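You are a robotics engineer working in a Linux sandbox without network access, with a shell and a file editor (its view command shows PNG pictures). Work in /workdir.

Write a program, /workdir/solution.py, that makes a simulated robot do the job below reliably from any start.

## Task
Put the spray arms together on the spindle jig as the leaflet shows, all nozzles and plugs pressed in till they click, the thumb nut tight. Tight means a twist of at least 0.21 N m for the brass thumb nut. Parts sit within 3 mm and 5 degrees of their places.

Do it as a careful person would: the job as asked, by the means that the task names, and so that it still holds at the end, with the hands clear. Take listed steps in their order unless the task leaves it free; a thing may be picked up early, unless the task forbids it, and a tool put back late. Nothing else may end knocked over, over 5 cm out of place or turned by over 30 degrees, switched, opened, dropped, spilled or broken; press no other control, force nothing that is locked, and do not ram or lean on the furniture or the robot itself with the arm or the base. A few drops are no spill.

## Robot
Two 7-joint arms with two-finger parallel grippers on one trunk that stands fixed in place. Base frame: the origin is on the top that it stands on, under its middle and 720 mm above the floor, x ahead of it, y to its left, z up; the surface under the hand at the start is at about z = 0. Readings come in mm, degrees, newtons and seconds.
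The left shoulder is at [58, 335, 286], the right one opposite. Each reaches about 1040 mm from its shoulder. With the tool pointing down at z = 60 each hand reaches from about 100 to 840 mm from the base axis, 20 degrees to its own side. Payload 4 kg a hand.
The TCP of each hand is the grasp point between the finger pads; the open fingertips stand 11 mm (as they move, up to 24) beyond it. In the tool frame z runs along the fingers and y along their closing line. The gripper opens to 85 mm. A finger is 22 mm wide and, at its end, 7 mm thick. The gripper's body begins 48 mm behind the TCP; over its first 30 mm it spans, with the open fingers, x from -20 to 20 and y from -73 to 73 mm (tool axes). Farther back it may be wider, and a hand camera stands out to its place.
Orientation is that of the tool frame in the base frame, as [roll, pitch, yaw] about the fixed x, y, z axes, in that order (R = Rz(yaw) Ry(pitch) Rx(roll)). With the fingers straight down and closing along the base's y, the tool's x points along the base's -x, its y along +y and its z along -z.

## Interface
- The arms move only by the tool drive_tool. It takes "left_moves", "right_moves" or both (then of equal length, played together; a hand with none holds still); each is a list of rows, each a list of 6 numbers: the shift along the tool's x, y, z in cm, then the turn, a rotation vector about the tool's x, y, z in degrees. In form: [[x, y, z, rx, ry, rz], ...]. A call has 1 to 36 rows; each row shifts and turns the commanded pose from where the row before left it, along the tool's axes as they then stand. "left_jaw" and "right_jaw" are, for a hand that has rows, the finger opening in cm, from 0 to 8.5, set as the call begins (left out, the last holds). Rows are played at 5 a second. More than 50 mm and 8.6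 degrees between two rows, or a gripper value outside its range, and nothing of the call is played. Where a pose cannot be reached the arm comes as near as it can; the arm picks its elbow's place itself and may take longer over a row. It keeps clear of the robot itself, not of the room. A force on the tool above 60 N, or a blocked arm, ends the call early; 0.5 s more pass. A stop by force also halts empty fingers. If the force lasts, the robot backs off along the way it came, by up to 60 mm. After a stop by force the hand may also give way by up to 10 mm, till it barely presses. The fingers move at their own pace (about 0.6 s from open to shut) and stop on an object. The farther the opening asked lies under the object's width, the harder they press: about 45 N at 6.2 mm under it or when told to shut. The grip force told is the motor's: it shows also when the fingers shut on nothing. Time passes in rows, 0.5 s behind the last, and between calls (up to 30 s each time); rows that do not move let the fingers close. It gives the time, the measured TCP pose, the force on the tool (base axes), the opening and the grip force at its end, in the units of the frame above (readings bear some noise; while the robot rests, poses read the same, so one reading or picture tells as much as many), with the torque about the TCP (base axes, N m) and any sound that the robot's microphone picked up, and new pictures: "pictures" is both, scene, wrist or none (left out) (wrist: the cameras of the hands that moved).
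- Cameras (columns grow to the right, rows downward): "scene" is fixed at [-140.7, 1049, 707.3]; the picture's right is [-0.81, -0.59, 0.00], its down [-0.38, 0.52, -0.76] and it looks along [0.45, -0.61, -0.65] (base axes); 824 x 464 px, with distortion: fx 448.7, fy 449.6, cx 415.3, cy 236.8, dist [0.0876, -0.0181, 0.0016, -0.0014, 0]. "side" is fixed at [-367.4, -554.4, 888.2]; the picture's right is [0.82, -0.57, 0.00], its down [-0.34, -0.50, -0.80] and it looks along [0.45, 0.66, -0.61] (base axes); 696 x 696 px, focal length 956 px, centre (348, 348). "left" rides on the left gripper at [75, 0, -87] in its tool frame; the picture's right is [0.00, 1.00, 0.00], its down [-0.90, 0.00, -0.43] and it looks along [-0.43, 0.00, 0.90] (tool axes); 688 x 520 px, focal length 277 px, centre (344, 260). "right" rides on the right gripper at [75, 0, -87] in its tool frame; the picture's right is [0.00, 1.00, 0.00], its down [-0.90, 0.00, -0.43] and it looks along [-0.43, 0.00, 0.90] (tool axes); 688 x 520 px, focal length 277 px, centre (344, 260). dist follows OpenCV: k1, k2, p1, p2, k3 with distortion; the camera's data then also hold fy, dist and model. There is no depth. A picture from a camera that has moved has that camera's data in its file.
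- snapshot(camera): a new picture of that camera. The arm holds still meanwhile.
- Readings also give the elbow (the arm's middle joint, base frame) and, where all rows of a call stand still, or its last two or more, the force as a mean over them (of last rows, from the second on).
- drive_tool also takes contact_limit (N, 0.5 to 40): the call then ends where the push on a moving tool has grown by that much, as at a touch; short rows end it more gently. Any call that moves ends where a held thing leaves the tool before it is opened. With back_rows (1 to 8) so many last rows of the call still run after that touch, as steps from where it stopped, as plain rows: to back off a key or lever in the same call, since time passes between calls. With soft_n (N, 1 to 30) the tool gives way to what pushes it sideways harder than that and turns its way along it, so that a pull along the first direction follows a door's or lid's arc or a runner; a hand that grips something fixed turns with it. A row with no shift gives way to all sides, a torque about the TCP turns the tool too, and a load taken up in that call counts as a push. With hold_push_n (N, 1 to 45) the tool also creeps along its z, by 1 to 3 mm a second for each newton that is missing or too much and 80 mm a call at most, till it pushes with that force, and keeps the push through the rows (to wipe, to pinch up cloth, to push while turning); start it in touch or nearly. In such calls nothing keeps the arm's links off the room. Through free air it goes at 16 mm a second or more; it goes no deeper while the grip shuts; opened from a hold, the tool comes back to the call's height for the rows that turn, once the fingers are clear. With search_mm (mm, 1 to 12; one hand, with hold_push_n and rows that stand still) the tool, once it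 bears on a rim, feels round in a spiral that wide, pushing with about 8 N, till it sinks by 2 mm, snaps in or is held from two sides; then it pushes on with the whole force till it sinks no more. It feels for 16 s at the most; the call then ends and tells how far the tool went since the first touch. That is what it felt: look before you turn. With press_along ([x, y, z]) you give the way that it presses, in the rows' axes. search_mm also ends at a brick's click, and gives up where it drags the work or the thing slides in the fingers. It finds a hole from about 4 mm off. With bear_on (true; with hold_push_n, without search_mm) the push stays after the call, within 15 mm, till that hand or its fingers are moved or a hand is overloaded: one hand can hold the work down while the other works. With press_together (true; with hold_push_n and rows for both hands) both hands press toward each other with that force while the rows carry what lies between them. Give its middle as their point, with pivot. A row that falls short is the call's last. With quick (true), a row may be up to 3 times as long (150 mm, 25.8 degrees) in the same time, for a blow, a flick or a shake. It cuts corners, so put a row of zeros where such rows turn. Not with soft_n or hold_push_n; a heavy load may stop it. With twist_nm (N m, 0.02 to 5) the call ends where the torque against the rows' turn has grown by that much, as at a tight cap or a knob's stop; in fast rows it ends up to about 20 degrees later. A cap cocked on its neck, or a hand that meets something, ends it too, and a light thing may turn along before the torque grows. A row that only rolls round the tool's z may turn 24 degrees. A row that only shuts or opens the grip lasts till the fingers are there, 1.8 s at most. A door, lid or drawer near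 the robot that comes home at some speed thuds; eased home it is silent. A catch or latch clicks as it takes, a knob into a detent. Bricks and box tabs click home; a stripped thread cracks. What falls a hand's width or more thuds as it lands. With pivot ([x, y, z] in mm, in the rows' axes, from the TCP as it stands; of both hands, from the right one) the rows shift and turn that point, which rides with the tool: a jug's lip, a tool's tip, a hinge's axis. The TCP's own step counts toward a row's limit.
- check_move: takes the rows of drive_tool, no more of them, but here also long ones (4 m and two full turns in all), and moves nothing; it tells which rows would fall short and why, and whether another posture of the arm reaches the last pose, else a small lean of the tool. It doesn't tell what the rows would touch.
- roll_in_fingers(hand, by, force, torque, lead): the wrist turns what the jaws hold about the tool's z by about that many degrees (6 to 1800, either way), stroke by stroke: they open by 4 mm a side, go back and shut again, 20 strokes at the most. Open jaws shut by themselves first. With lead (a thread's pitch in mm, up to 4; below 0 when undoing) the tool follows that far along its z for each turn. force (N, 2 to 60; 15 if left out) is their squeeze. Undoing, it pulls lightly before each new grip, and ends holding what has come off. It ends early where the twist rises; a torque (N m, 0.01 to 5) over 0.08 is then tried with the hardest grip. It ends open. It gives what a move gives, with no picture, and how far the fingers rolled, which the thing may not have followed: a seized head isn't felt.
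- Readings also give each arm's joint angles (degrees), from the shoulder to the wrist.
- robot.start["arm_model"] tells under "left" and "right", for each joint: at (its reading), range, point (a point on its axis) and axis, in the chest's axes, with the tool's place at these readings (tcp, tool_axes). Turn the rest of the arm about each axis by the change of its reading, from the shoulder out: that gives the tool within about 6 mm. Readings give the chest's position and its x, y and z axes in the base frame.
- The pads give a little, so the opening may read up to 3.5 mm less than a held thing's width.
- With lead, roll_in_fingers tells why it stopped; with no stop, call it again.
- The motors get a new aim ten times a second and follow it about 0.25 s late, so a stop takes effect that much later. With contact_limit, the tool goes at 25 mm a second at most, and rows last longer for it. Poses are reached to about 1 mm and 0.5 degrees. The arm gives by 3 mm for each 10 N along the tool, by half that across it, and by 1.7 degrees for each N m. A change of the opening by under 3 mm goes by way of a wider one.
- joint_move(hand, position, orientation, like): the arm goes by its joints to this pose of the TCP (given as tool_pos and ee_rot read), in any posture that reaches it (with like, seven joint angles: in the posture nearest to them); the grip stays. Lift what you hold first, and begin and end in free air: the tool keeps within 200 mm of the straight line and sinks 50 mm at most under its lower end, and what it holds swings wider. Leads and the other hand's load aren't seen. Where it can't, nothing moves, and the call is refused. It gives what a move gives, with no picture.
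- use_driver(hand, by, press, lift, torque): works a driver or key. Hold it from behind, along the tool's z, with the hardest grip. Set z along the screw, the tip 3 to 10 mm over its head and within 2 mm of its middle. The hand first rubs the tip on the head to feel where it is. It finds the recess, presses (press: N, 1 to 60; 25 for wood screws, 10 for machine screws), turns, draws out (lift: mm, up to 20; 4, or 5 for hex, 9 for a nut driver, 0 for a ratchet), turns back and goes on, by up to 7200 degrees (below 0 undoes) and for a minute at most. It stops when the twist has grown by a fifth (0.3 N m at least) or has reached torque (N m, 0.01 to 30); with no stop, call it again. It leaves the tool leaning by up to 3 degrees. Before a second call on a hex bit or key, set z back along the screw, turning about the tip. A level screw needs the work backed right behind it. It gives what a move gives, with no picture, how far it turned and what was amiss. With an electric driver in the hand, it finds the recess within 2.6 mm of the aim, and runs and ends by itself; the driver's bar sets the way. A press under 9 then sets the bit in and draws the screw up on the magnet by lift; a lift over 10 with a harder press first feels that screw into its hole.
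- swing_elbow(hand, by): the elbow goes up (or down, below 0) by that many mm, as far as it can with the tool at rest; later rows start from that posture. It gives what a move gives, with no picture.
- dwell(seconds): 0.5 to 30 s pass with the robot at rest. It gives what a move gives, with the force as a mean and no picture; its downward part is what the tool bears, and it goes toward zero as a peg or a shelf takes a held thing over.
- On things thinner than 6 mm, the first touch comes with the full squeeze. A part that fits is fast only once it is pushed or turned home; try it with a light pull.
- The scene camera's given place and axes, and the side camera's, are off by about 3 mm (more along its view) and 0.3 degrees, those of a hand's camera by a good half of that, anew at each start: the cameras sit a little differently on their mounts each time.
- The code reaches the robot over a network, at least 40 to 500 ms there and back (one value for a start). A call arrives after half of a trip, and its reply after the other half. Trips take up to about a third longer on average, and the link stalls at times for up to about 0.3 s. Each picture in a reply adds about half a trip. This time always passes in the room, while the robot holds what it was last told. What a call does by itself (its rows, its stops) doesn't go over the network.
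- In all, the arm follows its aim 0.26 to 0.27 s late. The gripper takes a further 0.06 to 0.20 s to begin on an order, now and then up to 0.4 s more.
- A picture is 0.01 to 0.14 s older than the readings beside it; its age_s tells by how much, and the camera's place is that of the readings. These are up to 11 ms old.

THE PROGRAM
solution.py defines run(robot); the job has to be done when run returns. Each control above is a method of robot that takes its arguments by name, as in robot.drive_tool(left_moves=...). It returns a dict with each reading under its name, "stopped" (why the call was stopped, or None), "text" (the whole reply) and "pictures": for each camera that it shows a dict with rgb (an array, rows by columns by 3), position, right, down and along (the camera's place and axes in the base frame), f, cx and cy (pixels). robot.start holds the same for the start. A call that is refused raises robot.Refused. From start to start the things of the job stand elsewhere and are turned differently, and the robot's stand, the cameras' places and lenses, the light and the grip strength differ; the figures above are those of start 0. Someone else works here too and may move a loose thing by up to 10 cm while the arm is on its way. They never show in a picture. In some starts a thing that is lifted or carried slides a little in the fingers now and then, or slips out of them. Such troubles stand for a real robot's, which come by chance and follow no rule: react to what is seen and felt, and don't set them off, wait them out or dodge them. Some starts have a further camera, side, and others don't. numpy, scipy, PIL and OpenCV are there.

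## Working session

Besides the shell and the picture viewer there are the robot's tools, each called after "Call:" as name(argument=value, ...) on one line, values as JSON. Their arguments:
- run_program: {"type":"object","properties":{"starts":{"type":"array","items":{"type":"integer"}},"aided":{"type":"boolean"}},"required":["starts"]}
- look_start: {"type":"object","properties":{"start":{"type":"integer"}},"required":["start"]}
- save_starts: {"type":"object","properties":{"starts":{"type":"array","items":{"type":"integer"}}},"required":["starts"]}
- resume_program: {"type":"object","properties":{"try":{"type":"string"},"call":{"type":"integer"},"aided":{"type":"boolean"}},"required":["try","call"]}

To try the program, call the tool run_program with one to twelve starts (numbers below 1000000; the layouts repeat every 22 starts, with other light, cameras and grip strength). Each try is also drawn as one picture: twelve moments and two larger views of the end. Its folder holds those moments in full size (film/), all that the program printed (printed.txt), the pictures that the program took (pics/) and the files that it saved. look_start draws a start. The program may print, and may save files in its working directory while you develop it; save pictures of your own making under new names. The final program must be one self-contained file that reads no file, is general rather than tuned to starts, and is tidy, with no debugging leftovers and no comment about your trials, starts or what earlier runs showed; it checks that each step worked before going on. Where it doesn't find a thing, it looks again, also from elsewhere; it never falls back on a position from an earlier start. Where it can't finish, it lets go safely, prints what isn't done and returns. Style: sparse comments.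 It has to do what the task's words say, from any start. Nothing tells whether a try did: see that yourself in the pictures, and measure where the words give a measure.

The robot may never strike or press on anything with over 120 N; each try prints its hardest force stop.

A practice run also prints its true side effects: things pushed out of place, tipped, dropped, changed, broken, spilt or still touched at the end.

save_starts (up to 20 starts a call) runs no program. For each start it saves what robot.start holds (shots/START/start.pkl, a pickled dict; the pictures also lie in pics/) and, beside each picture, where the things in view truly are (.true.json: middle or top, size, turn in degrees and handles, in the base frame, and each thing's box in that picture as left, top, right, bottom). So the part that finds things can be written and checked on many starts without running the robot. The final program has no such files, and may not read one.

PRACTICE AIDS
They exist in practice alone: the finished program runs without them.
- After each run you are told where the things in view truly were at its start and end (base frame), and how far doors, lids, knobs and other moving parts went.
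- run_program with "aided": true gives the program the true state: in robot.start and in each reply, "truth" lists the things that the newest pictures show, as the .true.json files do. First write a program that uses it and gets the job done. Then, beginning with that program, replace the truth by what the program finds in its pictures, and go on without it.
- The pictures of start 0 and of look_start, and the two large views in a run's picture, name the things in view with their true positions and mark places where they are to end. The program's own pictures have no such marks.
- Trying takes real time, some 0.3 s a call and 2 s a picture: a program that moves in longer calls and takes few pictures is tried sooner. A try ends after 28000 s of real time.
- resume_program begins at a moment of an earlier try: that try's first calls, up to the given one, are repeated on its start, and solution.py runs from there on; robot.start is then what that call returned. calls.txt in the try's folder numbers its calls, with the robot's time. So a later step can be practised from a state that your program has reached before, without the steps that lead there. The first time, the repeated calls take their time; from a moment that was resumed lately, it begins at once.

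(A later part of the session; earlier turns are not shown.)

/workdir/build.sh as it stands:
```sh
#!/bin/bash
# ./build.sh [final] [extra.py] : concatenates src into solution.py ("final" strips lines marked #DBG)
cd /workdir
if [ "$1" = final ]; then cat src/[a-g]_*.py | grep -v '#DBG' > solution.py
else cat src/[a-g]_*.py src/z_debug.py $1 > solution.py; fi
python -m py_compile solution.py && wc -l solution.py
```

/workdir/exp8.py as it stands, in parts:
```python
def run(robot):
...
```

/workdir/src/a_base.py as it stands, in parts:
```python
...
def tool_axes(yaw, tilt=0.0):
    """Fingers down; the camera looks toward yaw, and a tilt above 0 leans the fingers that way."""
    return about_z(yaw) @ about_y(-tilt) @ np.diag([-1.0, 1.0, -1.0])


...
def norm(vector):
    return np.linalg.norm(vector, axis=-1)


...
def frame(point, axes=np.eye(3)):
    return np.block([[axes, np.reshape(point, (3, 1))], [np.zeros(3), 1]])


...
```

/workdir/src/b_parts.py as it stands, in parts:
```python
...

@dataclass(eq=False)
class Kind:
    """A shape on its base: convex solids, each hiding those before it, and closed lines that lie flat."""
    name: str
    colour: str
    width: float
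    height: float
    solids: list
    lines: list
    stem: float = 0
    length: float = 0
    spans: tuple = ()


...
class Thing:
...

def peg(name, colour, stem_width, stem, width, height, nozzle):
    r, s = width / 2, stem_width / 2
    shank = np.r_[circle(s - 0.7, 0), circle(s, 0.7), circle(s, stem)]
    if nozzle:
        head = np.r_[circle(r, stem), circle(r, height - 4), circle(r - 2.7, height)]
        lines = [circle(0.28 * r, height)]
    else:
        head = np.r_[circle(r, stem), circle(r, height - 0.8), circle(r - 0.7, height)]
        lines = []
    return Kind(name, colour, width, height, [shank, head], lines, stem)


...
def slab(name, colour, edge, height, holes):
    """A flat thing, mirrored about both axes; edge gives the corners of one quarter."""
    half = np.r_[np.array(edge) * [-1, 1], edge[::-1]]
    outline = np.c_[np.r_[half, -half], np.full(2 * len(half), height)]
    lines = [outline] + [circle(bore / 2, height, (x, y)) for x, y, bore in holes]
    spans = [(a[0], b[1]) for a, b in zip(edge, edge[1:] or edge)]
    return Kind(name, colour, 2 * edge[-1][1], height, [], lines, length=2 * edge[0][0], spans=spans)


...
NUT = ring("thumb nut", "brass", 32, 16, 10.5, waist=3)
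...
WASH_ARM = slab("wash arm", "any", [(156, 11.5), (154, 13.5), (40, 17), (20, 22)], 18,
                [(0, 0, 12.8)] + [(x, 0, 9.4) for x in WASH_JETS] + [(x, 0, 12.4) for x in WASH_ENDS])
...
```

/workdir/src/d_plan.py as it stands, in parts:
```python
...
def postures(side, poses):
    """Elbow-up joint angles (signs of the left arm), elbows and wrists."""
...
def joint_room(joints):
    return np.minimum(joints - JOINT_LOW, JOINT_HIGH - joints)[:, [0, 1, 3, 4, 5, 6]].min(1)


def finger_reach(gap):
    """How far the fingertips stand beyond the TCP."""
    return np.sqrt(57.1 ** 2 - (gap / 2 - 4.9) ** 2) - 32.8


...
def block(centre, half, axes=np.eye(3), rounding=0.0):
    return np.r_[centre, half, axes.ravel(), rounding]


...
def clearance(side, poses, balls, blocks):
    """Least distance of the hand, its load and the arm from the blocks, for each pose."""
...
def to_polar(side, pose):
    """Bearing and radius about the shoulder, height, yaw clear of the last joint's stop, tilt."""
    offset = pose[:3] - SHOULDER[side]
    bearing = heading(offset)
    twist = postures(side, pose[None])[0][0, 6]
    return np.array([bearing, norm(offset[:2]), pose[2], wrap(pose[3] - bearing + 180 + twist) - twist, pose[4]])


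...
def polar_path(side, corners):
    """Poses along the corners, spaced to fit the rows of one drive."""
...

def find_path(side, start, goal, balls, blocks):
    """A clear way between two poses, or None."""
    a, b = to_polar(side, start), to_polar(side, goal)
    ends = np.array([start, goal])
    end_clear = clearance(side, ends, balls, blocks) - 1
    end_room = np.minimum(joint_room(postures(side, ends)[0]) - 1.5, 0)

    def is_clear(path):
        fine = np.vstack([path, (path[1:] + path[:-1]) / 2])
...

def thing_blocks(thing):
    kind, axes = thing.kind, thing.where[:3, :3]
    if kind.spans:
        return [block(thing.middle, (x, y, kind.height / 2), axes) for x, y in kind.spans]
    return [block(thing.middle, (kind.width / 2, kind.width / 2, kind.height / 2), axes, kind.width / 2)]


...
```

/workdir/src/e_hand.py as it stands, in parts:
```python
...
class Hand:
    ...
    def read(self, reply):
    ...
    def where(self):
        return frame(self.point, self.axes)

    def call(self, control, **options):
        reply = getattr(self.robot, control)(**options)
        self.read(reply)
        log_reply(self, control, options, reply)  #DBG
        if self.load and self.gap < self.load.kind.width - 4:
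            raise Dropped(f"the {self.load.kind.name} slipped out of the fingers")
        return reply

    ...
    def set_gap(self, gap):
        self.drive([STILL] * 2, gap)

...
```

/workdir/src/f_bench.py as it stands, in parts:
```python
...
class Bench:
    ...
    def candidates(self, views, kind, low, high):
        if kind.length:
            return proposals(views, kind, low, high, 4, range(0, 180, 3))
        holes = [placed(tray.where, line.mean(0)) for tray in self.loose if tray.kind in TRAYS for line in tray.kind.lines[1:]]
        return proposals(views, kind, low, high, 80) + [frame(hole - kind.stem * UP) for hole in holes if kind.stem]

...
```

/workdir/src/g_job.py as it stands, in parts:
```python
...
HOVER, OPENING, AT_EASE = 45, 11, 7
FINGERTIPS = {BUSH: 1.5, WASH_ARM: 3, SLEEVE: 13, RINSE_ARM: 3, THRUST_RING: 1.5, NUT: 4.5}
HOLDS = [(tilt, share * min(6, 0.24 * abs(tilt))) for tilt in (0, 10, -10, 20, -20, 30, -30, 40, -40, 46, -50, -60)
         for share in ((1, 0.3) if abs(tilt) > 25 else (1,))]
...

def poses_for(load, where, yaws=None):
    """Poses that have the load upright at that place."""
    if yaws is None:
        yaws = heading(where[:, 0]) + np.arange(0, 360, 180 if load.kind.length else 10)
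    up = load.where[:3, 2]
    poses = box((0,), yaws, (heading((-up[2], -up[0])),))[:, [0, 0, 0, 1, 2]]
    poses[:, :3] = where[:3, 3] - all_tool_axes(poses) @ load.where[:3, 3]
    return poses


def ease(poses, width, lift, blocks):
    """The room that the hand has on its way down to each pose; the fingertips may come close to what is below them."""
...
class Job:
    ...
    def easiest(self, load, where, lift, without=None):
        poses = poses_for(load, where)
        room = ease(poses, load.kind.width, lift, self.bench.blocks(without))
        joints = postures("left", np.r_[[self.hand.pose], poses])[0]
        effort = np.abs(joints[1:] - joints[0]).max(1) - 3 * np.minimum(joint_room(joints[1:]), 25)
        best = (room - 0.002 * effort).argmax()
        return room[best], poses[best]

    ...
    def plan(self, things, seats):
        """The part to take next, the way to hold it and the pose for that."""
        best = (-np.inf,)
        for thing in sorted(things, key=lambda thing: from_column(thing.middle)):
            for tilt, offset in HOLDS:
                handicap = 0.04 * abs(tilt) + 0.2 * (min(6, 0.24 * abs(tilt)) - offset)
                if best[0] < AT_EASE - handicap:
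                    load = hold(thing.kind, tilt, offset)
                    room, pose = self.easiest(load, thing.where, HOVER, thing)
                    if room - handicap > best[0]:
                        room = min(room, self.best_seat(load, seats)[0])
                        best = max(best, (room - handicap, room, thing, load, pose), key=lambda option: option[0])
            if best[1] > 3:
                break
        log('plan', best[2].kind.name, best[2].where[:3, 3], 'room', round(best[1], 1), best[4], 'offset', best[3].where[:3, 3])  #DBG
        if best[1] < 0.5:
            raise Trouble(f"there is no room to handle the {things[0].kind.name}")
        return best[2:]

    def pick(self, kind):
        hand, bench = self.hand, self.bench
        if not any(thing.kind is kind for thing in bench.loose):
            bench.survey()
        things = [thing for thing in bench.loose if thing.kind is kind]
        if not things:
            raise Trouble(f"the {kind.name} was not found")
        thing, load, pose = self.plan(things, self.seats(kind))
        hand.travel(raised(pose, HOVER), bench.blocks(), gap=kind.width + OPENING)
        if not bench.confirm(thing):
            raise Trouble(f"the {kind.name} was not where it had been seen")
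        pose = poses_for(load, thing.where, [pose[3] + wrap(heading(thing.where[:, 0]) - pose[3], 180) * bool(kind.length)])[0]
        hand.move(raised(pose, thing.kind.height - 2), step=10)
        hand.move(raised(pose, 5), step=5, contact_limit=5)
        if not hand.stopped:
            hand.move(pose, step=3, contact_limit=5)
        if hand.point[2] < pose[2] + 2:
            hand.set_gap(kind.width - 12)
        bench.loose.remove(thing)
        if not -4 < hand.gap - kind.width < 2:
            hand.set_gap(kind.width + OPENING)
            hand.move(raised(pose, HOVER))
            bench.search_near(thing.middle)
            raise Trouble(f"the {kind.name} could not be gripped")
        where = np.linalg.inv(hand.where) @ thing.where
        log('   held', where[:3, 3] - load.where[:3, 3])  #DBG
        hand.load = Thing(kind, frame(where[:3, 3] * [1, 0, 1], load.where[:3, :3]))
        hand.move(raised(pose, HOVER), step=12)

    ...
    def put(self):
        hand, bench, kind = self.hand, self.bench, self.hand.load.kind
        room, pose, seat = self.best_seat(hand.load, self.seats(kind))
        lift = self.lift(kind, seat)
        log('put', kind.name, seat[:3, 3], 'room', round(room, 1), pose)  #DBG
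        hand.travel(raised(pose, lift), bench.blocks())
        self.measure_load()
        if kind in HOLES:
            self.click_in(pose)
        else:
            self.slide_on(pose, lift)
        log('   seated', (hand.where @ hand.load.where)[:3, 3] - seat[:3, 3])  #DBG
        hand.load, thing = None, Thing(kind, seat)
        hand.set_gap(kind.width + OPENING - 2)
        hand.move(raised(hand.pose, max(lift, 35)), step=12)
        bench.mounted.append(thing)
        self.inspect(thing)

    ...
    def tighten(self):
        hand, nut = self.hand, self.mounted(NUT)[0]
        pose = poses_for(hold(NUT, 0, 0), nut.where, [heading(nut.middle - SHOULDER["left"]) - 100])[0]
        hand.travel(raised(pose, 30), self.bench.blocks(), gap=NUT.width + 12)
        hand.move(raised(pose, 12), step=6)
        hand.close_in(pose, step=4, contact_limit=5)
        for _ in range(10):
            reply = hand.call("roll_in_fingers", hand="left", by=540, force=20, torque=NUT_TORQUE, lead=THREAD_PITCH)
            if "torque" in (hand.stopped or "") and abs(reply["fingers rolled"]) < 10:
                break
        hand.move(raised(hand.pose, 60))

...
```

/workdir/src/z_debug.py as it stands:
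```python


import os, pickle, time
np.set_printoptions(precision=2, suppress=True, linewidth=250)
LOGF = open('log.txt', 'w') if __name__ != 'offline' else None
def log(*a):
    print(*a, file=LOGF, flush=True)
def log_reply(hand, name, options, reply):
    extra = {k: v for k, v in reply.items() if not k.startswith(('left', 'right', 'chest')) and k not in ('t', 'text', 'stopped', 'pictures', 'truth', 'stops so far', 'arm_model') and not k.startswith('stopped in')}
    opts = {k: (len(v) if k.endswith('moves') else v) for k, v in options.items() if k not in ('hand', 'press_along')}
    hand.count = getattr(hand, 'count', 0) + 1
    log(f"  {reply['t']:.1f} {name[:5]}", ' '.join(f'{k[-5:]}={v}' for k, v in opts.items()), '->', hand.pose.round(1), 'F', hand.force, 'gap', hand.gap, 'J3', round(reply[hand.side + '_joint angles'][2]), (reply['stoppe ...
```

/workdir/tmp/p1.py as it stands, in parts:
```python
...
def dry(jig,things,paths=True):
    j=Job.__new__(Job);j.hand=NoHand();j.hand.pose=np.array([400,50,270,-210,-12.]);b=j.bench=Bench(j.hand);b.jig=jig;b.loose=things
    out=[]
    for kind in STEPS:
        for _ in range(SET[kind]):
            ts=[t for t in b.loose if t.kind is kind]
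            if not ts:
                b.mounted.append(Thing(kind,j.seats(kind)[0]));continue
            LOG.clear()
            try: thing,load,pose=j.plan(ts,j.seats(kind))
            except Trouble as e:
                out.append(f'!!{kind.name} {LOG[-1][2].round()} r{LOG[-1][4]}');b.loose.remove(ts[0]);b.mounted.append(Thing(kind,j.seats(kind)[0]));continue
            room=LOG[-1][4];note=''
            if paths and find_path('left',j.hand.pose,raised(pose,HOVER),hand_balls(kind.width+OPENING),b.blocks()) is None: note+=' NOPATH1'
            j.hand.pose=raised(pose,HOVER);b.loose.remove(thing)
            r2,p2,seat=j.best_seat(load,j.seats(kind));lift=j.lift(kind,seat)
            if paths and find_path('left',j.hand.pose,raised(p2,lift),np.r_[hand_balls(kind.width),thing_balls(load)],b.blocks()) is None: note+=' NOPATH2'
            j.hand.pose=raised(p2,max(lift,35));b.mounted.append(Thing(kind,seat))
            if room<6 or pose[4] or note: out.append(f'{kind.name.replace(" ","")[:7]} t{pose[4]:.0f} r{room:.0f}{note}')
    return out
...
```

```bash
cd /workdir && python - <<'E'
p='src/b_parts.py'
s=open(p).read()
s=s.replace("    spans: tuple = ()\n","    edge: tuple = ()\n")
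s=s.replace("    spans = [(a[0], b[1]) for a, b in zip(edge, edge[1:] or edge)]\n","").replace("spans=spans)","edge=edge)")
s=s.replace('''def peg(name''','''@dataclass(eq=False)
class Load(Thing):
    """A part in the tool frame, and its width between the pads."""
    width: float


def peg(name''')
open(p,'w').write(s)
p='src/d_plan.py'
s=open(p).read()
s=s.replace('''    if kind.spans:
        return [block(thing.middle, (x, y, kind.height / 2), axes) for x, y in kind.spans]''','''    if kind.length:
        return [block(thing.middle, (a[0], b[1], kind.height / 2), axes) for a, b in zip(kind.edge, kind.edge[1:] or kind.edge)]''')
open(p,'w').write(s)
p='src/e_hand.py'
s=open(p).read()
s=s.replace("self.load.kind.width - 4","self.load.width - 4")
open(p,'w').write(s)
p='src/g_job.py'
s=open(p).read()
a=s.index('HOLDS =');b=s.index('def poses_for')
s=s[:a]+'''TILTS = (0, 10, -10, 20, -20, 30, -30, 40, -40, 46, -50, -60)


def hold(kind, tilt=0, offset=0, along=0):
    """An upright part between the pads: offset toward their lower corner, and an arm shifted along itself."""
    axes = tool_axes(0, tilt).T
    up = axes[:, 2]
    width = 2 * np.interp(abs(along) - 11, *np.transpose(kind.edge[::-1])) if kind.length else kind.width
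    height = FINGERTIPS.get(kind, kind.stem + 2) + (11 - offset) * abs(up[0]) - 5 * up[2]
    return Load(kind, frame([offset * np.sign(tilt), 0, finger_reach(width) - 5] - axes @ [along, 0, height], axes), width)


def holds(kind):
    """The ways to hold a part, each with its handicap."""
    for along in (0, 46, -46, 68, -68) if kind.length else (0,):
        for tilt in TILTS:
            offset = min(6, 0.24 * abs(tilt))
            handicap = 0.04 * abs(tilt) + abs(along) * (0.1 if kind is WASH_ARM else 0.02)
            yield handicap, hold(kind, tilt, offset, along)
            if abs(tilt) > 25:
                yield handicap + 1, hold(kind, tilt, offset / 3, along)


'''+s[b:]
s=s.replace('''            for tilt, offset in HOLDS:
                handicap = 0.04 * abs(tilt) + 0.2 * (min(6, 0.24 * abs(tilt)) - offset)
                if best[0] < AT_EASE - handicap:
                    load = hold(thing.kind, tilt, offset)
''','''            for handicap, load in holds(thing.kind):
                if best[0] < AT_EASE - handicap:
''')
s=s.replace("ease(poses, load.kind.width,","ease(poses, load.width,")
s=s.replace("gap=kind.width + OPENING)","gap=load.width + OPENING)").replace("hand.set_gap(kind.width - 12)","hand.set_gap(load.width - 12)").replace("hand.gap - kind.width < 2","hand.gap - load.width < 2").replace("hand.set_gap(kind.width + OPENING)\n","hand.set_gap(load.width + OPENING)\n")
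s=s.replace("hand.load = Thing(kind, frame(where[:3, 3] * [1, 0, 1], load.where[:3, :3]))","hand.load = Load(kind, frame(where[:3, 3] * [1, 0, 1], load.where[:3, :3]), load.width)")
s=s.replace('''        hand.load, thing = None, Thing(kind, seat)
        hand.set_gap(kind.width + OPENING - 2)''','''        width, hand.load, thing = hand.load.width, None, Thing(kind, seat)
        hand.set_gap(width + OPENING - 2)''').replace("hold(NUT, 0, 0)","hold(NUT)")
open(p,'w').write(s)

p='src/d_plan.py'
s=open(p).read()
a=s.index('def find_path');b=s.index('def thing_blocks')
s=s[:a]+'''def detours(side, start, goal):
    """Ways between two poses, as corners round the shoulder: plain ones first, then ones drawn by lot."""
    a, b = to_polar(side, start), to_polar(side, goal)

    def via(row, other, height, radius, share):
        corner = row + share * (other - row)
        corner[1:3] = radius or row[1], max(row[2], height)
        return corner

    options = [[a, b]]
    for choice in itertools.product((110, 150, 190, 240, 320), (None, 420, 320), (0, 0.2)):
        first, last = via(a, b, *choice), via(b, a, *choice)
        options += [[a, first, last, b], [a, first, b], [a, last, b]]
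    yield from sorted((polar_path(side, corners) for corners in options), key=len)
    chance = np.random.default_rng(0)
    for _ in range(500):
        exits = [[row, row + chance.uniform((-8, -10, 0, -10, -5), (8, 60, 120, 10, 5))] for row in (a, b)]
        vias = [via(row, other, chance.uniform(120, 360), chance.uniform(170, 500), chance.uniform(0, 0.4))
                + chance.normal(size=5) * [10, 0, 0, 25, 10] for row, other in ((a, b), (b, a))]
        yield polar_path(side, exits[0] + vias + exits[1][::-1])


def find_path(side, start, goal, balls, blocks):
    """A clear way between two poses, or None. Near its ends it may be as tight as they are."""
    ends = np.array([start, goal])
    end_clear = clearance(side, ends, balls, blocks) - 1
    end_room = min(joint_room(postures(side, ends)[0]).min() - 1.5, 0)
    best, most = None, -np.inf
    for number, path in enumerate(detours(side, start, goal)):
        joints = postures(side, path)[0]
        if joint_room(joints).min() >= end_room and np.abs(np.diff(joints, axis=0)).max() < 40:
            fine = np.vstack([path, (path[1:] + path[:-1]) / 2])
            wanted = np.minimum(14, (end_clear + 0.1 * norm(fine[:, None, :3] - ends[:, :3])).min(1))
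            spare = (clearance(side, fine, balls, blocks) - wanted / 2) / np.maximum(wanted / 2, 1)
            if spare.min() > most:
                best, most = path, spare.min()
        if most > 1 - number / 200 and most > 0:
            return best
    return None


'''+s[b:]
open(p,'w').write(s)
E
cd tmp && sed -i 's/hand_balls(kind.width/hand_balls(load.width/g' p1.py && python p1.py
```

```text
30 6 bearing t40 r7; washarm t40 r7; washnoz t10 r7; washnoz t10 r7; washnoz t10 r7; spacers t-10 r6; rinsear t10 r7; rinseno t40 r7; rinseno t10 r7; smallen t30 r7; thrustr t40 r7
32 4 bearing t40 r7; washarm t40 r7; washnoz t20 r7; washnoz t10 r7; largeen t10 r7; rinseno t30 r7; rinseno t46 r2; smallen t10 r7; smallen t20 r7
34 4 bearing t40 r7; washarm t40 r7; washnoz t30 r7; rinsear t10 r7; rinseno t10 r7; smallen t10 r7; smallen t20 r7
35 4 bearing t40 r7; washarm t40 r7; washnoz t40 r7; washnoz t30 r7; rinseno t10 r7; rinseno t10 r7; rinseno t46 r7; smallen t20 r7; smallen t10 r7
36 3 bearing t40 r7; washarm t40 r7; washnoz t40 r7; washnoz t20 r7; washnoz t10 r7; rinseno t30 r7; rinseno t10 r7; smallen t20 r7
37 4 bearing t40 r7; washarm t40 r7; washnoz t30 r7; largeen t10 r7; rinseno t20 r7; rinseno t10 r7; smallen t46 r7
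38 4 bearing t40 r7; washarm t40 r7; washnoz t20 r7; rinseno t30 r7; rinseno t30 r7; rinseno t10 r7; rinseno t30 r7; smallen t46 r4
39 4 bearing t40 r7; washarm t40 r7; washnoz t10 r7; largeen t20 r7; spacers t10 r6; rinseno t30 r7; rinseno t20 r7; rinseno t10 r7; smallen t40 r7; smallen t46 r4
40 5 bearing t40 r7; washarm t40 r7; washnoz t10 r7; washnoz t10 r7; washnoz t40 r7; spacers t20 r6; rinseno t30 r7; rinseno t10 r7; smallen t10 r7; smallen t30 r7; thumbnu t30 r7
41 4 bearing t40 r7; washarm t40 r7; washnoz t20 r7; rinseno t40 r7; rinseno t10 r7; smallen t30 r7; thrustr t46 r7
42 7 bearing t40 r7; washarm t40 r7; washnoz t10 r7; washnoz t10 r7; washnoz t10 r7; largeen t10 r7; rinseno t40 r7; rinseno t46 r3; smallen t30 r7
43 11 bearing t40 r7; washarm t40 r7; washnoz t30 r7; washnoz t20 r7; washnoz t10 r7; washnoz t10 r7; spacers t-10 r6; rinsear t10 r7; rinseno t30 r7; rinseno t30 r7; rinseno t20 r7; smallen t40 r7; smallen t20 r7; thumbnu t30 r7
```

```bash
cd /workdir && sed -i 's/raised(pose, thing.kind.height - 2), step=10/raised(pose, kind.height + 2), step=10/' src/g_job.py && ./build.sh
```

```text
1102 solution.py
```

Call:
run_program(starts=[30,34,35])

```text
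start 30: the program ran to its end; ended at 883 s after 361 calls; force stops 0; side effects: none; picture: runs/018_start30/film.png
truly, at the start (base frame, mm): wash arm middle [295.0, 532.0, 9.0], turned 2.0 degrees; rinse arm middle [289.0, 96.0, 8.0], turned 6.0 degrees; bearing bush middle [408.0, 634.0, 6.0], turned 39.0 degrees; spacer sleeve middle [242.0, 749.0, 14.0], turned -45.0 degrees; thrust ring middle [54.0, 115.0, 5.0], turned -155.0 degrees; wash nozzle middle [127.0, 618.0, 12.0], turned -85.0 degrees; wash nozzle middle [452.0, 733.0, 12.0], turned 80.0 degrees; wash nozzle middle [506.0, 601.0, 12.0], turned 1.0 degrees; large end plug middle [36.0, 616.0, 12.0], turned -146.0 degrees; wash nozzle middle [329.0, 753.0, 12.0], turned 170.0 degrees; wash nozzle middle [129.0, 715.0, 12.0], turned -170.0 degrees; wash nozzle middle [372.0, 765.0, 12.0], turned 26.0 degrees; large end plug middle [193.0, 748.0, 12.0], turned -16.0 degrees; rinse nozzle middle [444.0, -9.0, 12.0], turned -102.0 degrees; small end plug middle [395.0, -29.0, 12.0], turned -27.0 degrees; small end plug middle [7.0, 225.0, 12.0], turned 167.0 degrees
truly, at the end (base frame, mm): wash arm middle [295.0, 319.0, 41.0], turned -90.0 degrees; rinse arm middle [295.0, 320.0, 85.0], turned 0.0 degrees; bearing bush middle [295.0, 319.0, 26.0], turned -41.0 degrees; spacer sleeve middle [295.0, 319.0, 64.0], turned -145.0 degrees; thrust ring middle [296.0, 320.0, 97.0], turned -162.0 degrees; wash nozzle middle [295.0, 240.0, 53.0], turned 165.0 degrees; wash nozzle middle [294.0, 399.0, 53.0], turned -141.0 degrees; wash nozzle middle [295.0, 369.0, 53.0], turned 2.0 degrees; large end plug middle [294.0, 459.0, 53.0], turned -148.0 degrees; wash nozzle middle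 [296.0, 211.0, 53.0], turned 162.0 degrees; wash nozzle middle [294.0, 427.0, 53.0], turned -170.0 degrees; wash nozzle middle [295.0, 269.0, 53.0], turned -163.0 degrees; large end plug middle [296.0, 179.0, 53.0], turned -83.0 degrees; rinse nozzle middle [380.0, 320.0, 96.0], turned -34.0 degrees; small end plug middle [415.0, 320.0, 95.0], turned 23.0 degrees; small end plug middle [175.0, 320.0, 96.0], turned -103.0 degrees
a large end plug did not click in
a large end plug did not click in
The spray arms are assembled and the thumb nut is tight.

start 34: the program ran to its end; ended at 274 s after 169 calls; force stops 0; side effects: none; picture: runs/018_start34/film.png
truly, at the start (base frame, mm): wash arm middle [339.0, 608.0, 9.0], turned -4.0 degrees; rinse arm middle [319.0, 169.0, 8.0], turned 3.0 degrees; bearing bush middle [593.0, 630.0, 6.0], turned -12.0 degrees; spacer sleeve middle [540.0, 640.0, 14.0], turned -55.0 degrees; thrust ring middle [582.0, 30.0, 5.0], turned -39.0 degrees; wash nozzle middle [231.0, 808.0, 12.0], turned 106.0 degrees; wash nozzle middle [345.0, 807.0, 12.0], turned -73.0 degrees; wash nozzle middle [67.0, 677.0, 12.0], turned 132.0 degrees; large end plug middle [414.0, 823.0, 12.0], turned -16.0 degrees; wash nozzle middle [126.0, 679.0, 12.0], turned -135.0 degrees; wash nozzle middle [622.0, 728.0, 12.0], turned 114.0 degrees; wash nozzle middle [123.0, 453.0, 12.0], turned 115.0 degrees; large end plug middle [426.0, 764.0, 12.0], turned -22.0 degrees; rinse nozzle middle [420.0, 113.0, 12.0], turned 88.0 degrees; small end plug middle [491.0, 75.0, 12.0], turned -26.0 degrees; small end plug middle [168.0, 66.0, 12.0], turned 135.0 degrees
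truly, at the end (base frame, mm): wash arm middle [345.0, 371.0, 41.0], turned 90.0 degrees; rinse arm middle [319.0, 169.0, 8.0], turned 3.0 degrees; spacer sleeve middle [540.0, 640.0, 14.0], turned -55.0 degrees; thrust ring middle [582.0, 30.0, 5.0], turned -39.0 degrees; wash nozzle middle [345.0, 421.0, 53.0], turned 96.0 degrees; wash nozzle middle [294.0, 832.0, 8.0], turned -150.0 degrees; wash nozzle middle [345.0, 292.0, 53.0], turned 61.0 degrees; large end plug middle [414.0, 823.0, 12.0], turned -16.0 degrees; wash nozzle middle [345.0, 263.0, 53.0], turned -146.0 degrees; wash nozzle middle [622.0, 728.0, 12.0], turned 114.0 degrees; wash nozzle middle [345.0, 321.0, 53.0], turned 35.0 degrees; large end plug middle [426.0, 764.0, 12.0], turned -22.0 degrees; rinse nozzle middle [420.0, 113.0, 12.0], turned 88.0 degrees; small end plug middle [491.0, 75.0, 12.0], turned -26.0 degrees; small end plug middle [168.0, 66.0, 12.0], turned 135.0 degrees; rinse nozzle middle [293.0, -9.0, 16.0], turned 0.0 degrees
the wash nozzle could not be gripped
the wash nozzle could not be gripped
the wash nozzle could not be gripped
the wash nozzle could not be gripped
the wash nozzle could not be gripped
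Not done: the wash nozzle could not be fitted

start 35: the program ran to its end; ended at 870 s after 353 calls; force stops 0; side effects: none; picture: runs/018_start35/film.png
truly, at the start (base frame, mm): wash arm middle [341.0, 500.0, 9.0], turned -7.0 degrees; rinse arm middle [351.0, 66.0, 8.0], turned -1.0 degrees; bearing bush middle [552.0, 670.0, 6.0], turned -21.0 degrees; spacer sleeve middle [383.0, 724.0, 14.0], turned -151.0 degrees; thrust ring middle [412.0, -61.0, 5.0], turned -66.0 degrees; wash nozzle middle [255.0, 694.0, 12.0], turned -49.0 degrees; wash nozzle middle [137.0, 247.0, 12.0], turned 68.0 degrees; wash nozzle middle [137.0, 345.0, 12.0], turned -101.0 degrees; large end plug middle [141.0, 722.0, 12.0], turned -64.0 degrees; wash nozzle middle [150.0, 670.0, 12.0], turned -1.0 degrees; wash nozzle middle [249.0, 744.0, 12.0], turned -85.0 degrees; wash nozzle middle [536.0, 524.0, 12.0], turned 177.0 degrees; large end plug middle [439.0, 659.0, 12.0], turned 115.0 degrees; rinse nozzle middle [165.0, 149.0, 12.0], turned 107.0 degrees; small end plug middle [126.0, 68.0, 12.0], turned -87.0 degrees; small end plug middle [175.0, 210.0, 12.0], turned 94.0 degrees
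truly, at the end (base frame, mm): wash arm middle [345.0, 269.0, 41.0], turned -90.0 degrees; rinse arm middle [345.0, 270.0, 85.0], turned -180.0 degrees; spacer sleeve middle [345.0, 270.0, 64.0], turned 136.0 degrees; thrust ring middle [345.0, 269.0, 97.0], turned -66.0 degrees; wash nozzle middle [345.0, 219.0, 53.0], turned -113.0 degrees; wash nozzle middle [345.0, 349.0, 53.0], turned 39.0 degrees; wash nozzle middle [345.0, 319.0, 53.0], turned -42.0 degrees; large end plug middle [346.0, 409.0, 53.0], turned -125.0 degrees; wash nozzle middle [346.0, 377.0, 53.0], turned -35.0 degrees; wash nozzle middle [344.0, 190.0, 53.0], turned -136.0 degrees; wash nozzle middle [344.0, 161.0, 53.0], turned 177.0 degrees; large end plug middle [344.0, 129.0, 53.0], turned 112.0 degrees; rinse nozzle middle [293.0, 270.0, 96.0], turned 128.0 degrees; small end plug middle [465.0, 271.0, 96.0], turned -97.0 degrees; small end plug middle [225.0, 269.0, 96.0], turned 96.0 degrees; rinse nozzle middle [430.0, 270.0, 95.0], turned -16.0 degrees
a large end plug did not click in
The spray arms are assembled and the thumb nut is tight.
```

```bash
cd /workdir
grep -v '^  [0-9]' runs/018_start30/log.txt | grep -v -e '^found' -e '  look' | cut -c1-150 | head -150
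```

```text
jig [295.19 319.71] 0.058406602267629046 [ 1.48 -0.07 -1.14 -0.04  0.01  0.17] [0.76 0.7  0.66 0.71]
   elbow off [ 31. -32.  -5.]
plan bearing bush [408.15 633.62   0.  ] room 7.0 [402.66 638.14  26.35 320.52  40.  ] offset [11.49  0.   24.76]
   confirm bearing bush [-0.76  0.3 ] [0.53]
   held [ 0.55  0.96 -0.27]
put bearing bush [295.19 319.71  20.  ] room 7.0 [298.45 325.36  46.5  240.06  40.  ]
   load bearing bush [-0.47  0.12  0.02] 0.6 [0.52 0.66]
   seated [0.15 0.29 0.02]
   inspect bearing bush [ 0.18 -0.05 -0.05] 0.54
plan wash arm [294.95 531.89  -0.  ] room 7.0 [301.07 532.04  26.68 181.42  40.  ] offset [12.46  0.   24.37]
   confirm wash arm [ 0.15 -0.6 ] [0.66]
   held [-0.76  0.33  0.39]
put wash arm [295.19 319.71  32.  ] room 7.0 [295.2  312.75  58.49  90.06  40.  ]
   load wash arm [ 0.34 -0.43  0.29] -0.2 [0.28 0.59]
   seated [0.42 0.59 0.22]
   inspect wash arm [-0.15 -0.48  0.81] 0.69
   arm [-0.02 -0.02] 0.04 0.67
plan wash nozzle [127.25 617.77  -0.  ] room 7.0 [127.25 617.77  35.22 119.58  -0.  ] offset [ 0.    0.   35.22]
   confirm wash nozzle [-0.32 -0.35] [0.78]
   held [0.22 0.34 0.38]
put wash nozzle [295.3  240.68  41.  ] room 7.0 [295.51 240.72  76.6  370.09  -0.  ]
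   elbow off [27. 61. -6.]
   load wash nozzle [-0.42 -0.12  1.92] 3.5 [0.5  0.63]
   seated [-0.15  0.7  -0.4 ]
   inspect wash nozzle [0.01 1.01 0.49] 0.76
   arm [-0.02  0.14] 0.0 0.35
plan wash nozzle [129.5  714.82   0.  ] room 7.0 [129.5  714.82  35.22 120.66  -0.  ] offset [ 0.    0.   35.22]
   beside large end plug [-0.93 -0.11] [0.16 0.79]
   confirm wash nozzle [-0.39 -0.57] [0.8]
   held [-0.31 -0.07  0.39]
put wash nozzle [295.05 427.85  41.  ] room 7.0 [295.2  427.59  76.6  120.06  -0.  ]
   load wash nozzle [-1.7  -0.24  1.85] -1.5 [0.62 0.74]
   seated [ 0.1   0.58 -0.2 ]
   inspect wash nozzle [-0.02  0.3  -0.34] 0.76
   arm [0.05 0.1 ] -0.18 0.54
plan wash nozzle [329.44 753.49  -0.  ] room 7.0 [329.44 753.49  35.22 119.78  -0.  ] offset [ 0.    0.   35.22]
   beside wash nozzle [-0.25 -0.08] [0.68]
   confirm wash nozzle [-0.25 -0.41] [0.77]
   held [-0.45  0.82 -0.42]
put wash nozzle [295.   211.81  41.  ] room 7.0 [295.15 211.39  75.8  109.87  -0.  ]
   load wash nozzle [-1.14  0.36  1.48] -3.5 [0.5  0.71]
   seated [ 1.01 -1.57 -0.3 ]
   inspect wash nozzle [ 0.2   0.3  -3.08] 0.79
   arm [-0.05 -0.06] 0.2 0.51
plan wash nozzle [506.92 600.81   0.  ] room 7.0 [507.77 601.3   36.76 209.91  10.  ] offset [ 5.42  0.   36.37]
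   confirm wash nozzle [-1.05 -0.63] [0.65]
   held [-0.74  0.44  0.17]
put wash nozzle [294.92 369.65  41.  ] room 7.0 [296.41 370.53  77.8  210.26  10.  ]
   load wash nozzle [-1.03  0.07  1.7 ] -5.2 [0.51 0.74]
   seated [ 0.05 -0.54 -0.29]
   inspect wash nozzle [-0.   -0.4  -2.06] 0.69
   arm [0.1  0.01] -0.52 0.52
plan wash nozzle [372.52 764.59  -0.  ] room 7.0 [371.89 765.34  36.76 310.02  10.  ] offset [ 5.42  0.   36.37]
   elbow off [ 43. -24.  -6.]
   confirm wash nozzle [-0.18  0.05] [0.74]
   held [-0.55  0.09  0.13]
put wash nozzle [294.89 269.73  41.  ] room 7.0 [295.64 268.39  77.79 119.54  10.  ]
   load wash nozzle [-1.56 -0.09  1.78] -4.1 [0.56 0.76]
   seated [-0.16 -0.35 -0.18]
   inspect wash nozzle [-0.37  0.03 -1.34] 0.65
   arm [-0.08 -0.07] -0.25 0.55
plan wash nozzle [452.51 733.27  -0.  ] room 7.0 [453.13 732.52  36.76 129.65  10.  ] offset [ 5.42  0.   36.37]
   confirm wash nozzle [-0.86 -0.15] [0.72]
   held [ 0.11 -0.27 -0.79]
put wash nozzle [295.38 398.64  41.  ] room 7.0 [295.38 399.37  77.   269.81  10.  ]
   load wash nozzle [-1.62 -0.66  1.27] -3.9 [0.37 0.69]
   seated [-0.96  1.15 -0.36]
   inspect wash nozzle [-0.78 -0.12 -1.97] 0.68
   arm [-0.08  0.06] 0.19 0.41
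plan large end plug [ 36.74 616.12  -0.  ] room 6.7 [ 36.74 616.12  35.02 270.34  -0.  ] offset [ 0.    0.   35.02]
   confirm large end plug [-0.36 -0.08] [0.18 0.69]
   held [ 0.75 -0.75 -0.02]
put large end plug [294.5  459.76  41.  ] room 7.0 [294.51 459.01  76.   270.25  -0.  ]
   load large end plug [-1.09 -0.05  1.13] -13.4 [0.49 0.71]
TROUBLE a large end plug did not click in
put large end plug [294.5  459.76  41.  ] room 7.0 [294.51 459.01  76.   270.25  -0.  ]
   load large end plug [-0.62 -0.1   0.97] -3.1 [0.59 0.63]
   seated [ 1.46  0.81 -0.25]
   inspect large end plug [ 1.01 -0.26 -2.32] 0.6
   arm [-0.    0.04] -0.35 0.45
plan large end plug [193.13 748.3   -0.  ] room 7.0 [193.13 748.3   35.02  -0.4   -0.  ] offset [ 0.    0.   35.02]
   elbow off [ 24. -10.  -1.]
   confirm large end plug [-0.59 -0.3 ] [0.14 0.78]
   beside spacer sleeve [-1.3  -0.28] [0.64 0.3 ]
   held [ 0.23 -0.82 -0.13]
put large end plug [294.47 179.75  41.  ] room 7.0 [294.55 179.54  75.9  289.71  -0.  ]
   load large end plug [-1.37  0.21  1.26] -11.9 [0.6  0.75]
TROUBLE a large end plug did not click in
put large end plug [294.47 179.75  41.  ] room 7.0 [294.55 179.54  75.9  289.71  -0.  ]
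   load large end plug [-1.64 -0.49  1.92] -6.3 [0.47 0.66]
   seated [ 1.46 -0.06 -0.3 ]
   inspect large end plug [ 0.72  0.03 -0.39] 0.54
   arm [-0.04  0.01] -0.08 0.28
plan spacer sleeve [242.17 749.15  -0.  ] room 6.0 [241.71 749.94  38.4  300.24  10.  ] offset [ 5.77  0.   37.98]
   confirm spacer sleeve [-0.68  0.58] [0.65 0.3 ]
   held [-0.1   0.05 -0.09]
put spacer sleeve [295.19 319.71  50.  ] room 6.0 [296.13 320.05  88.3  200.06  10.  ]
   load spacer sleeve [-2.64 -0.07  3.25] -1.3 [0.51 0.76]
   seated [ 0.28  0.44 -0.1 ]
   inspect spacer sleeve [-0.11 -0.14 -0.77] 0.48
plan rinse arm [289.41  95.63  -0.  ] room 7.0 [290.13  95.7   27.34 185.95  10.  ] offset [ 4.04  0.   27.05]
   elbow off [39. 49. -6.]
   confirm rinse arm [-0.66 -0.42] [0.65]
   held [-0.6  -0.13 -0.45]
put rinse arm [295.19 319.71  78.  ] room 7.0 [296.43 319.71 104.8  180.06  10.  ]
   load rinse arm [0.28 0.18 0.33] -0.1 [0.57 0.71]
   seated [ 0.37 -0.02 -0.2 ]
   inspect rinse arm [ 0.63 -0.2   0.27] 0.66
   arm [ 0.06 -0.09] -0.26 0.59
plan rinse nozzle [-0.52 91.47 -0.  ] room 7.0 [ -7.28  95.33  35.66 330.29  40.  ] offset [16.96  0.   32.32]
   elbow off [ 23. -33.  -1.]
   beside thrust ring [0.26 0.54] [0.8]
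   confirm rinse nozzle [ 1.96 -0.43] [0.74]
   held [-0.16 -0.09  0.27]
put rinse nozzle [210.25 319.92  85.  ] room 7.0 [215.42 313.7  120.76 129.8   40.  ]
   elbow off [-26. -46.  -7.]
   load rinse nozzle [-1.02  0.44  2.31] 10.3 [0.41 0.63]
   seated [-0.65  0.59 -1.26]
   inspect rinse nozzle [-0.48 -0.25 -1.77] 0.46
   arm [-0.02 -0.09] 0.27 0.31
plan rinse nozzle [489.32  60.82   0.  ] room 7.0 [489.32  60.82  34.26  99.72  -0.  ] offset [ 0.    0.   34.26]
   beside rinse nozzle [ 0.17 -0.38] [0.66]
   beside rinse nozzle [ 0.08 -0.32] [0.53]
   confirm rinse nozzle [0.04 0.07] [0.59]
   held [-0.81 -0.16  0.54]
put rinse nozzle [347.17 319.92  85.  ] room 7.0 [347.93 319.65 119.8  160.33  -0.  ]
   load rinse nozzle [-1.05  0.39  1.38] -4.7 [0.52 0.75]
   seated [-0.21  1.11 -1.2 ]
   inspect rinse nozzle [ 0.09  0.64 -1.1 ] 0.6
   arm [0.05 0.07] 0.3 0.58
plan rinse nozzle [443.68  -8.84   0.  ] room 7.0 [443.68  -8.84  34.26  89.97  -0.  ] offset [ 0.    0.   34.26]
   beside small end plug [-0.1  -1.21] [0.61]
   confirm rinse nozzle [-0.3   0.29] [0.63]
   beside rinse nozzle [-0.28  0.49] [0.57]
   held [-0.65 -0.02 -0.26]
put rinse nozzle [380.24 320.32  85.  ] room 7.0 [380.85 320.1  119.   160.36  -0.  ]
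   load rinse nozzle [-1.19  0.47  1.22] -5.2 [0.47 0.76]
   seated [-0.38  0.69 -1.1 ]
   inspect rinse nozzle [ 0.05  0.44 -1.71] 0.56
   arm [0.06 0.02] 0.24 0.49
plan rinse nozzle [534.65   3.18   0.  ] room 7.0 [534.32   2.26  35.8   70.08  10.  ] offset [ 5.25  0.   35.43]
   confirm rinse nozzle [-0.59  0.17] [0.74]
   held [0.27 0.39 0.05]
put rinse nozzle [243.25 319.46  85.  ] room 7.0 [243.98 319.46 120.9  180.3   10.  ]
   load rinse nozzle [-0.66  0.62  1.  ] -3.9 [0.39 0.58]
   seated [ 0.22 -0.05 -1.  ]
   inspect rinse nozzle [-0.16 -0.13 -1.5 ] 0.7
   arm [ 0.07 -0.27] 0.02 0.43
plan small end plug [  6.84 225.    -0.  ] room 7.0 [  4.06 221.62  36.42  50.59  30.  ] offset [14.42  0.   33.73]
   elbow off [ 42. -27.  -4.]
```

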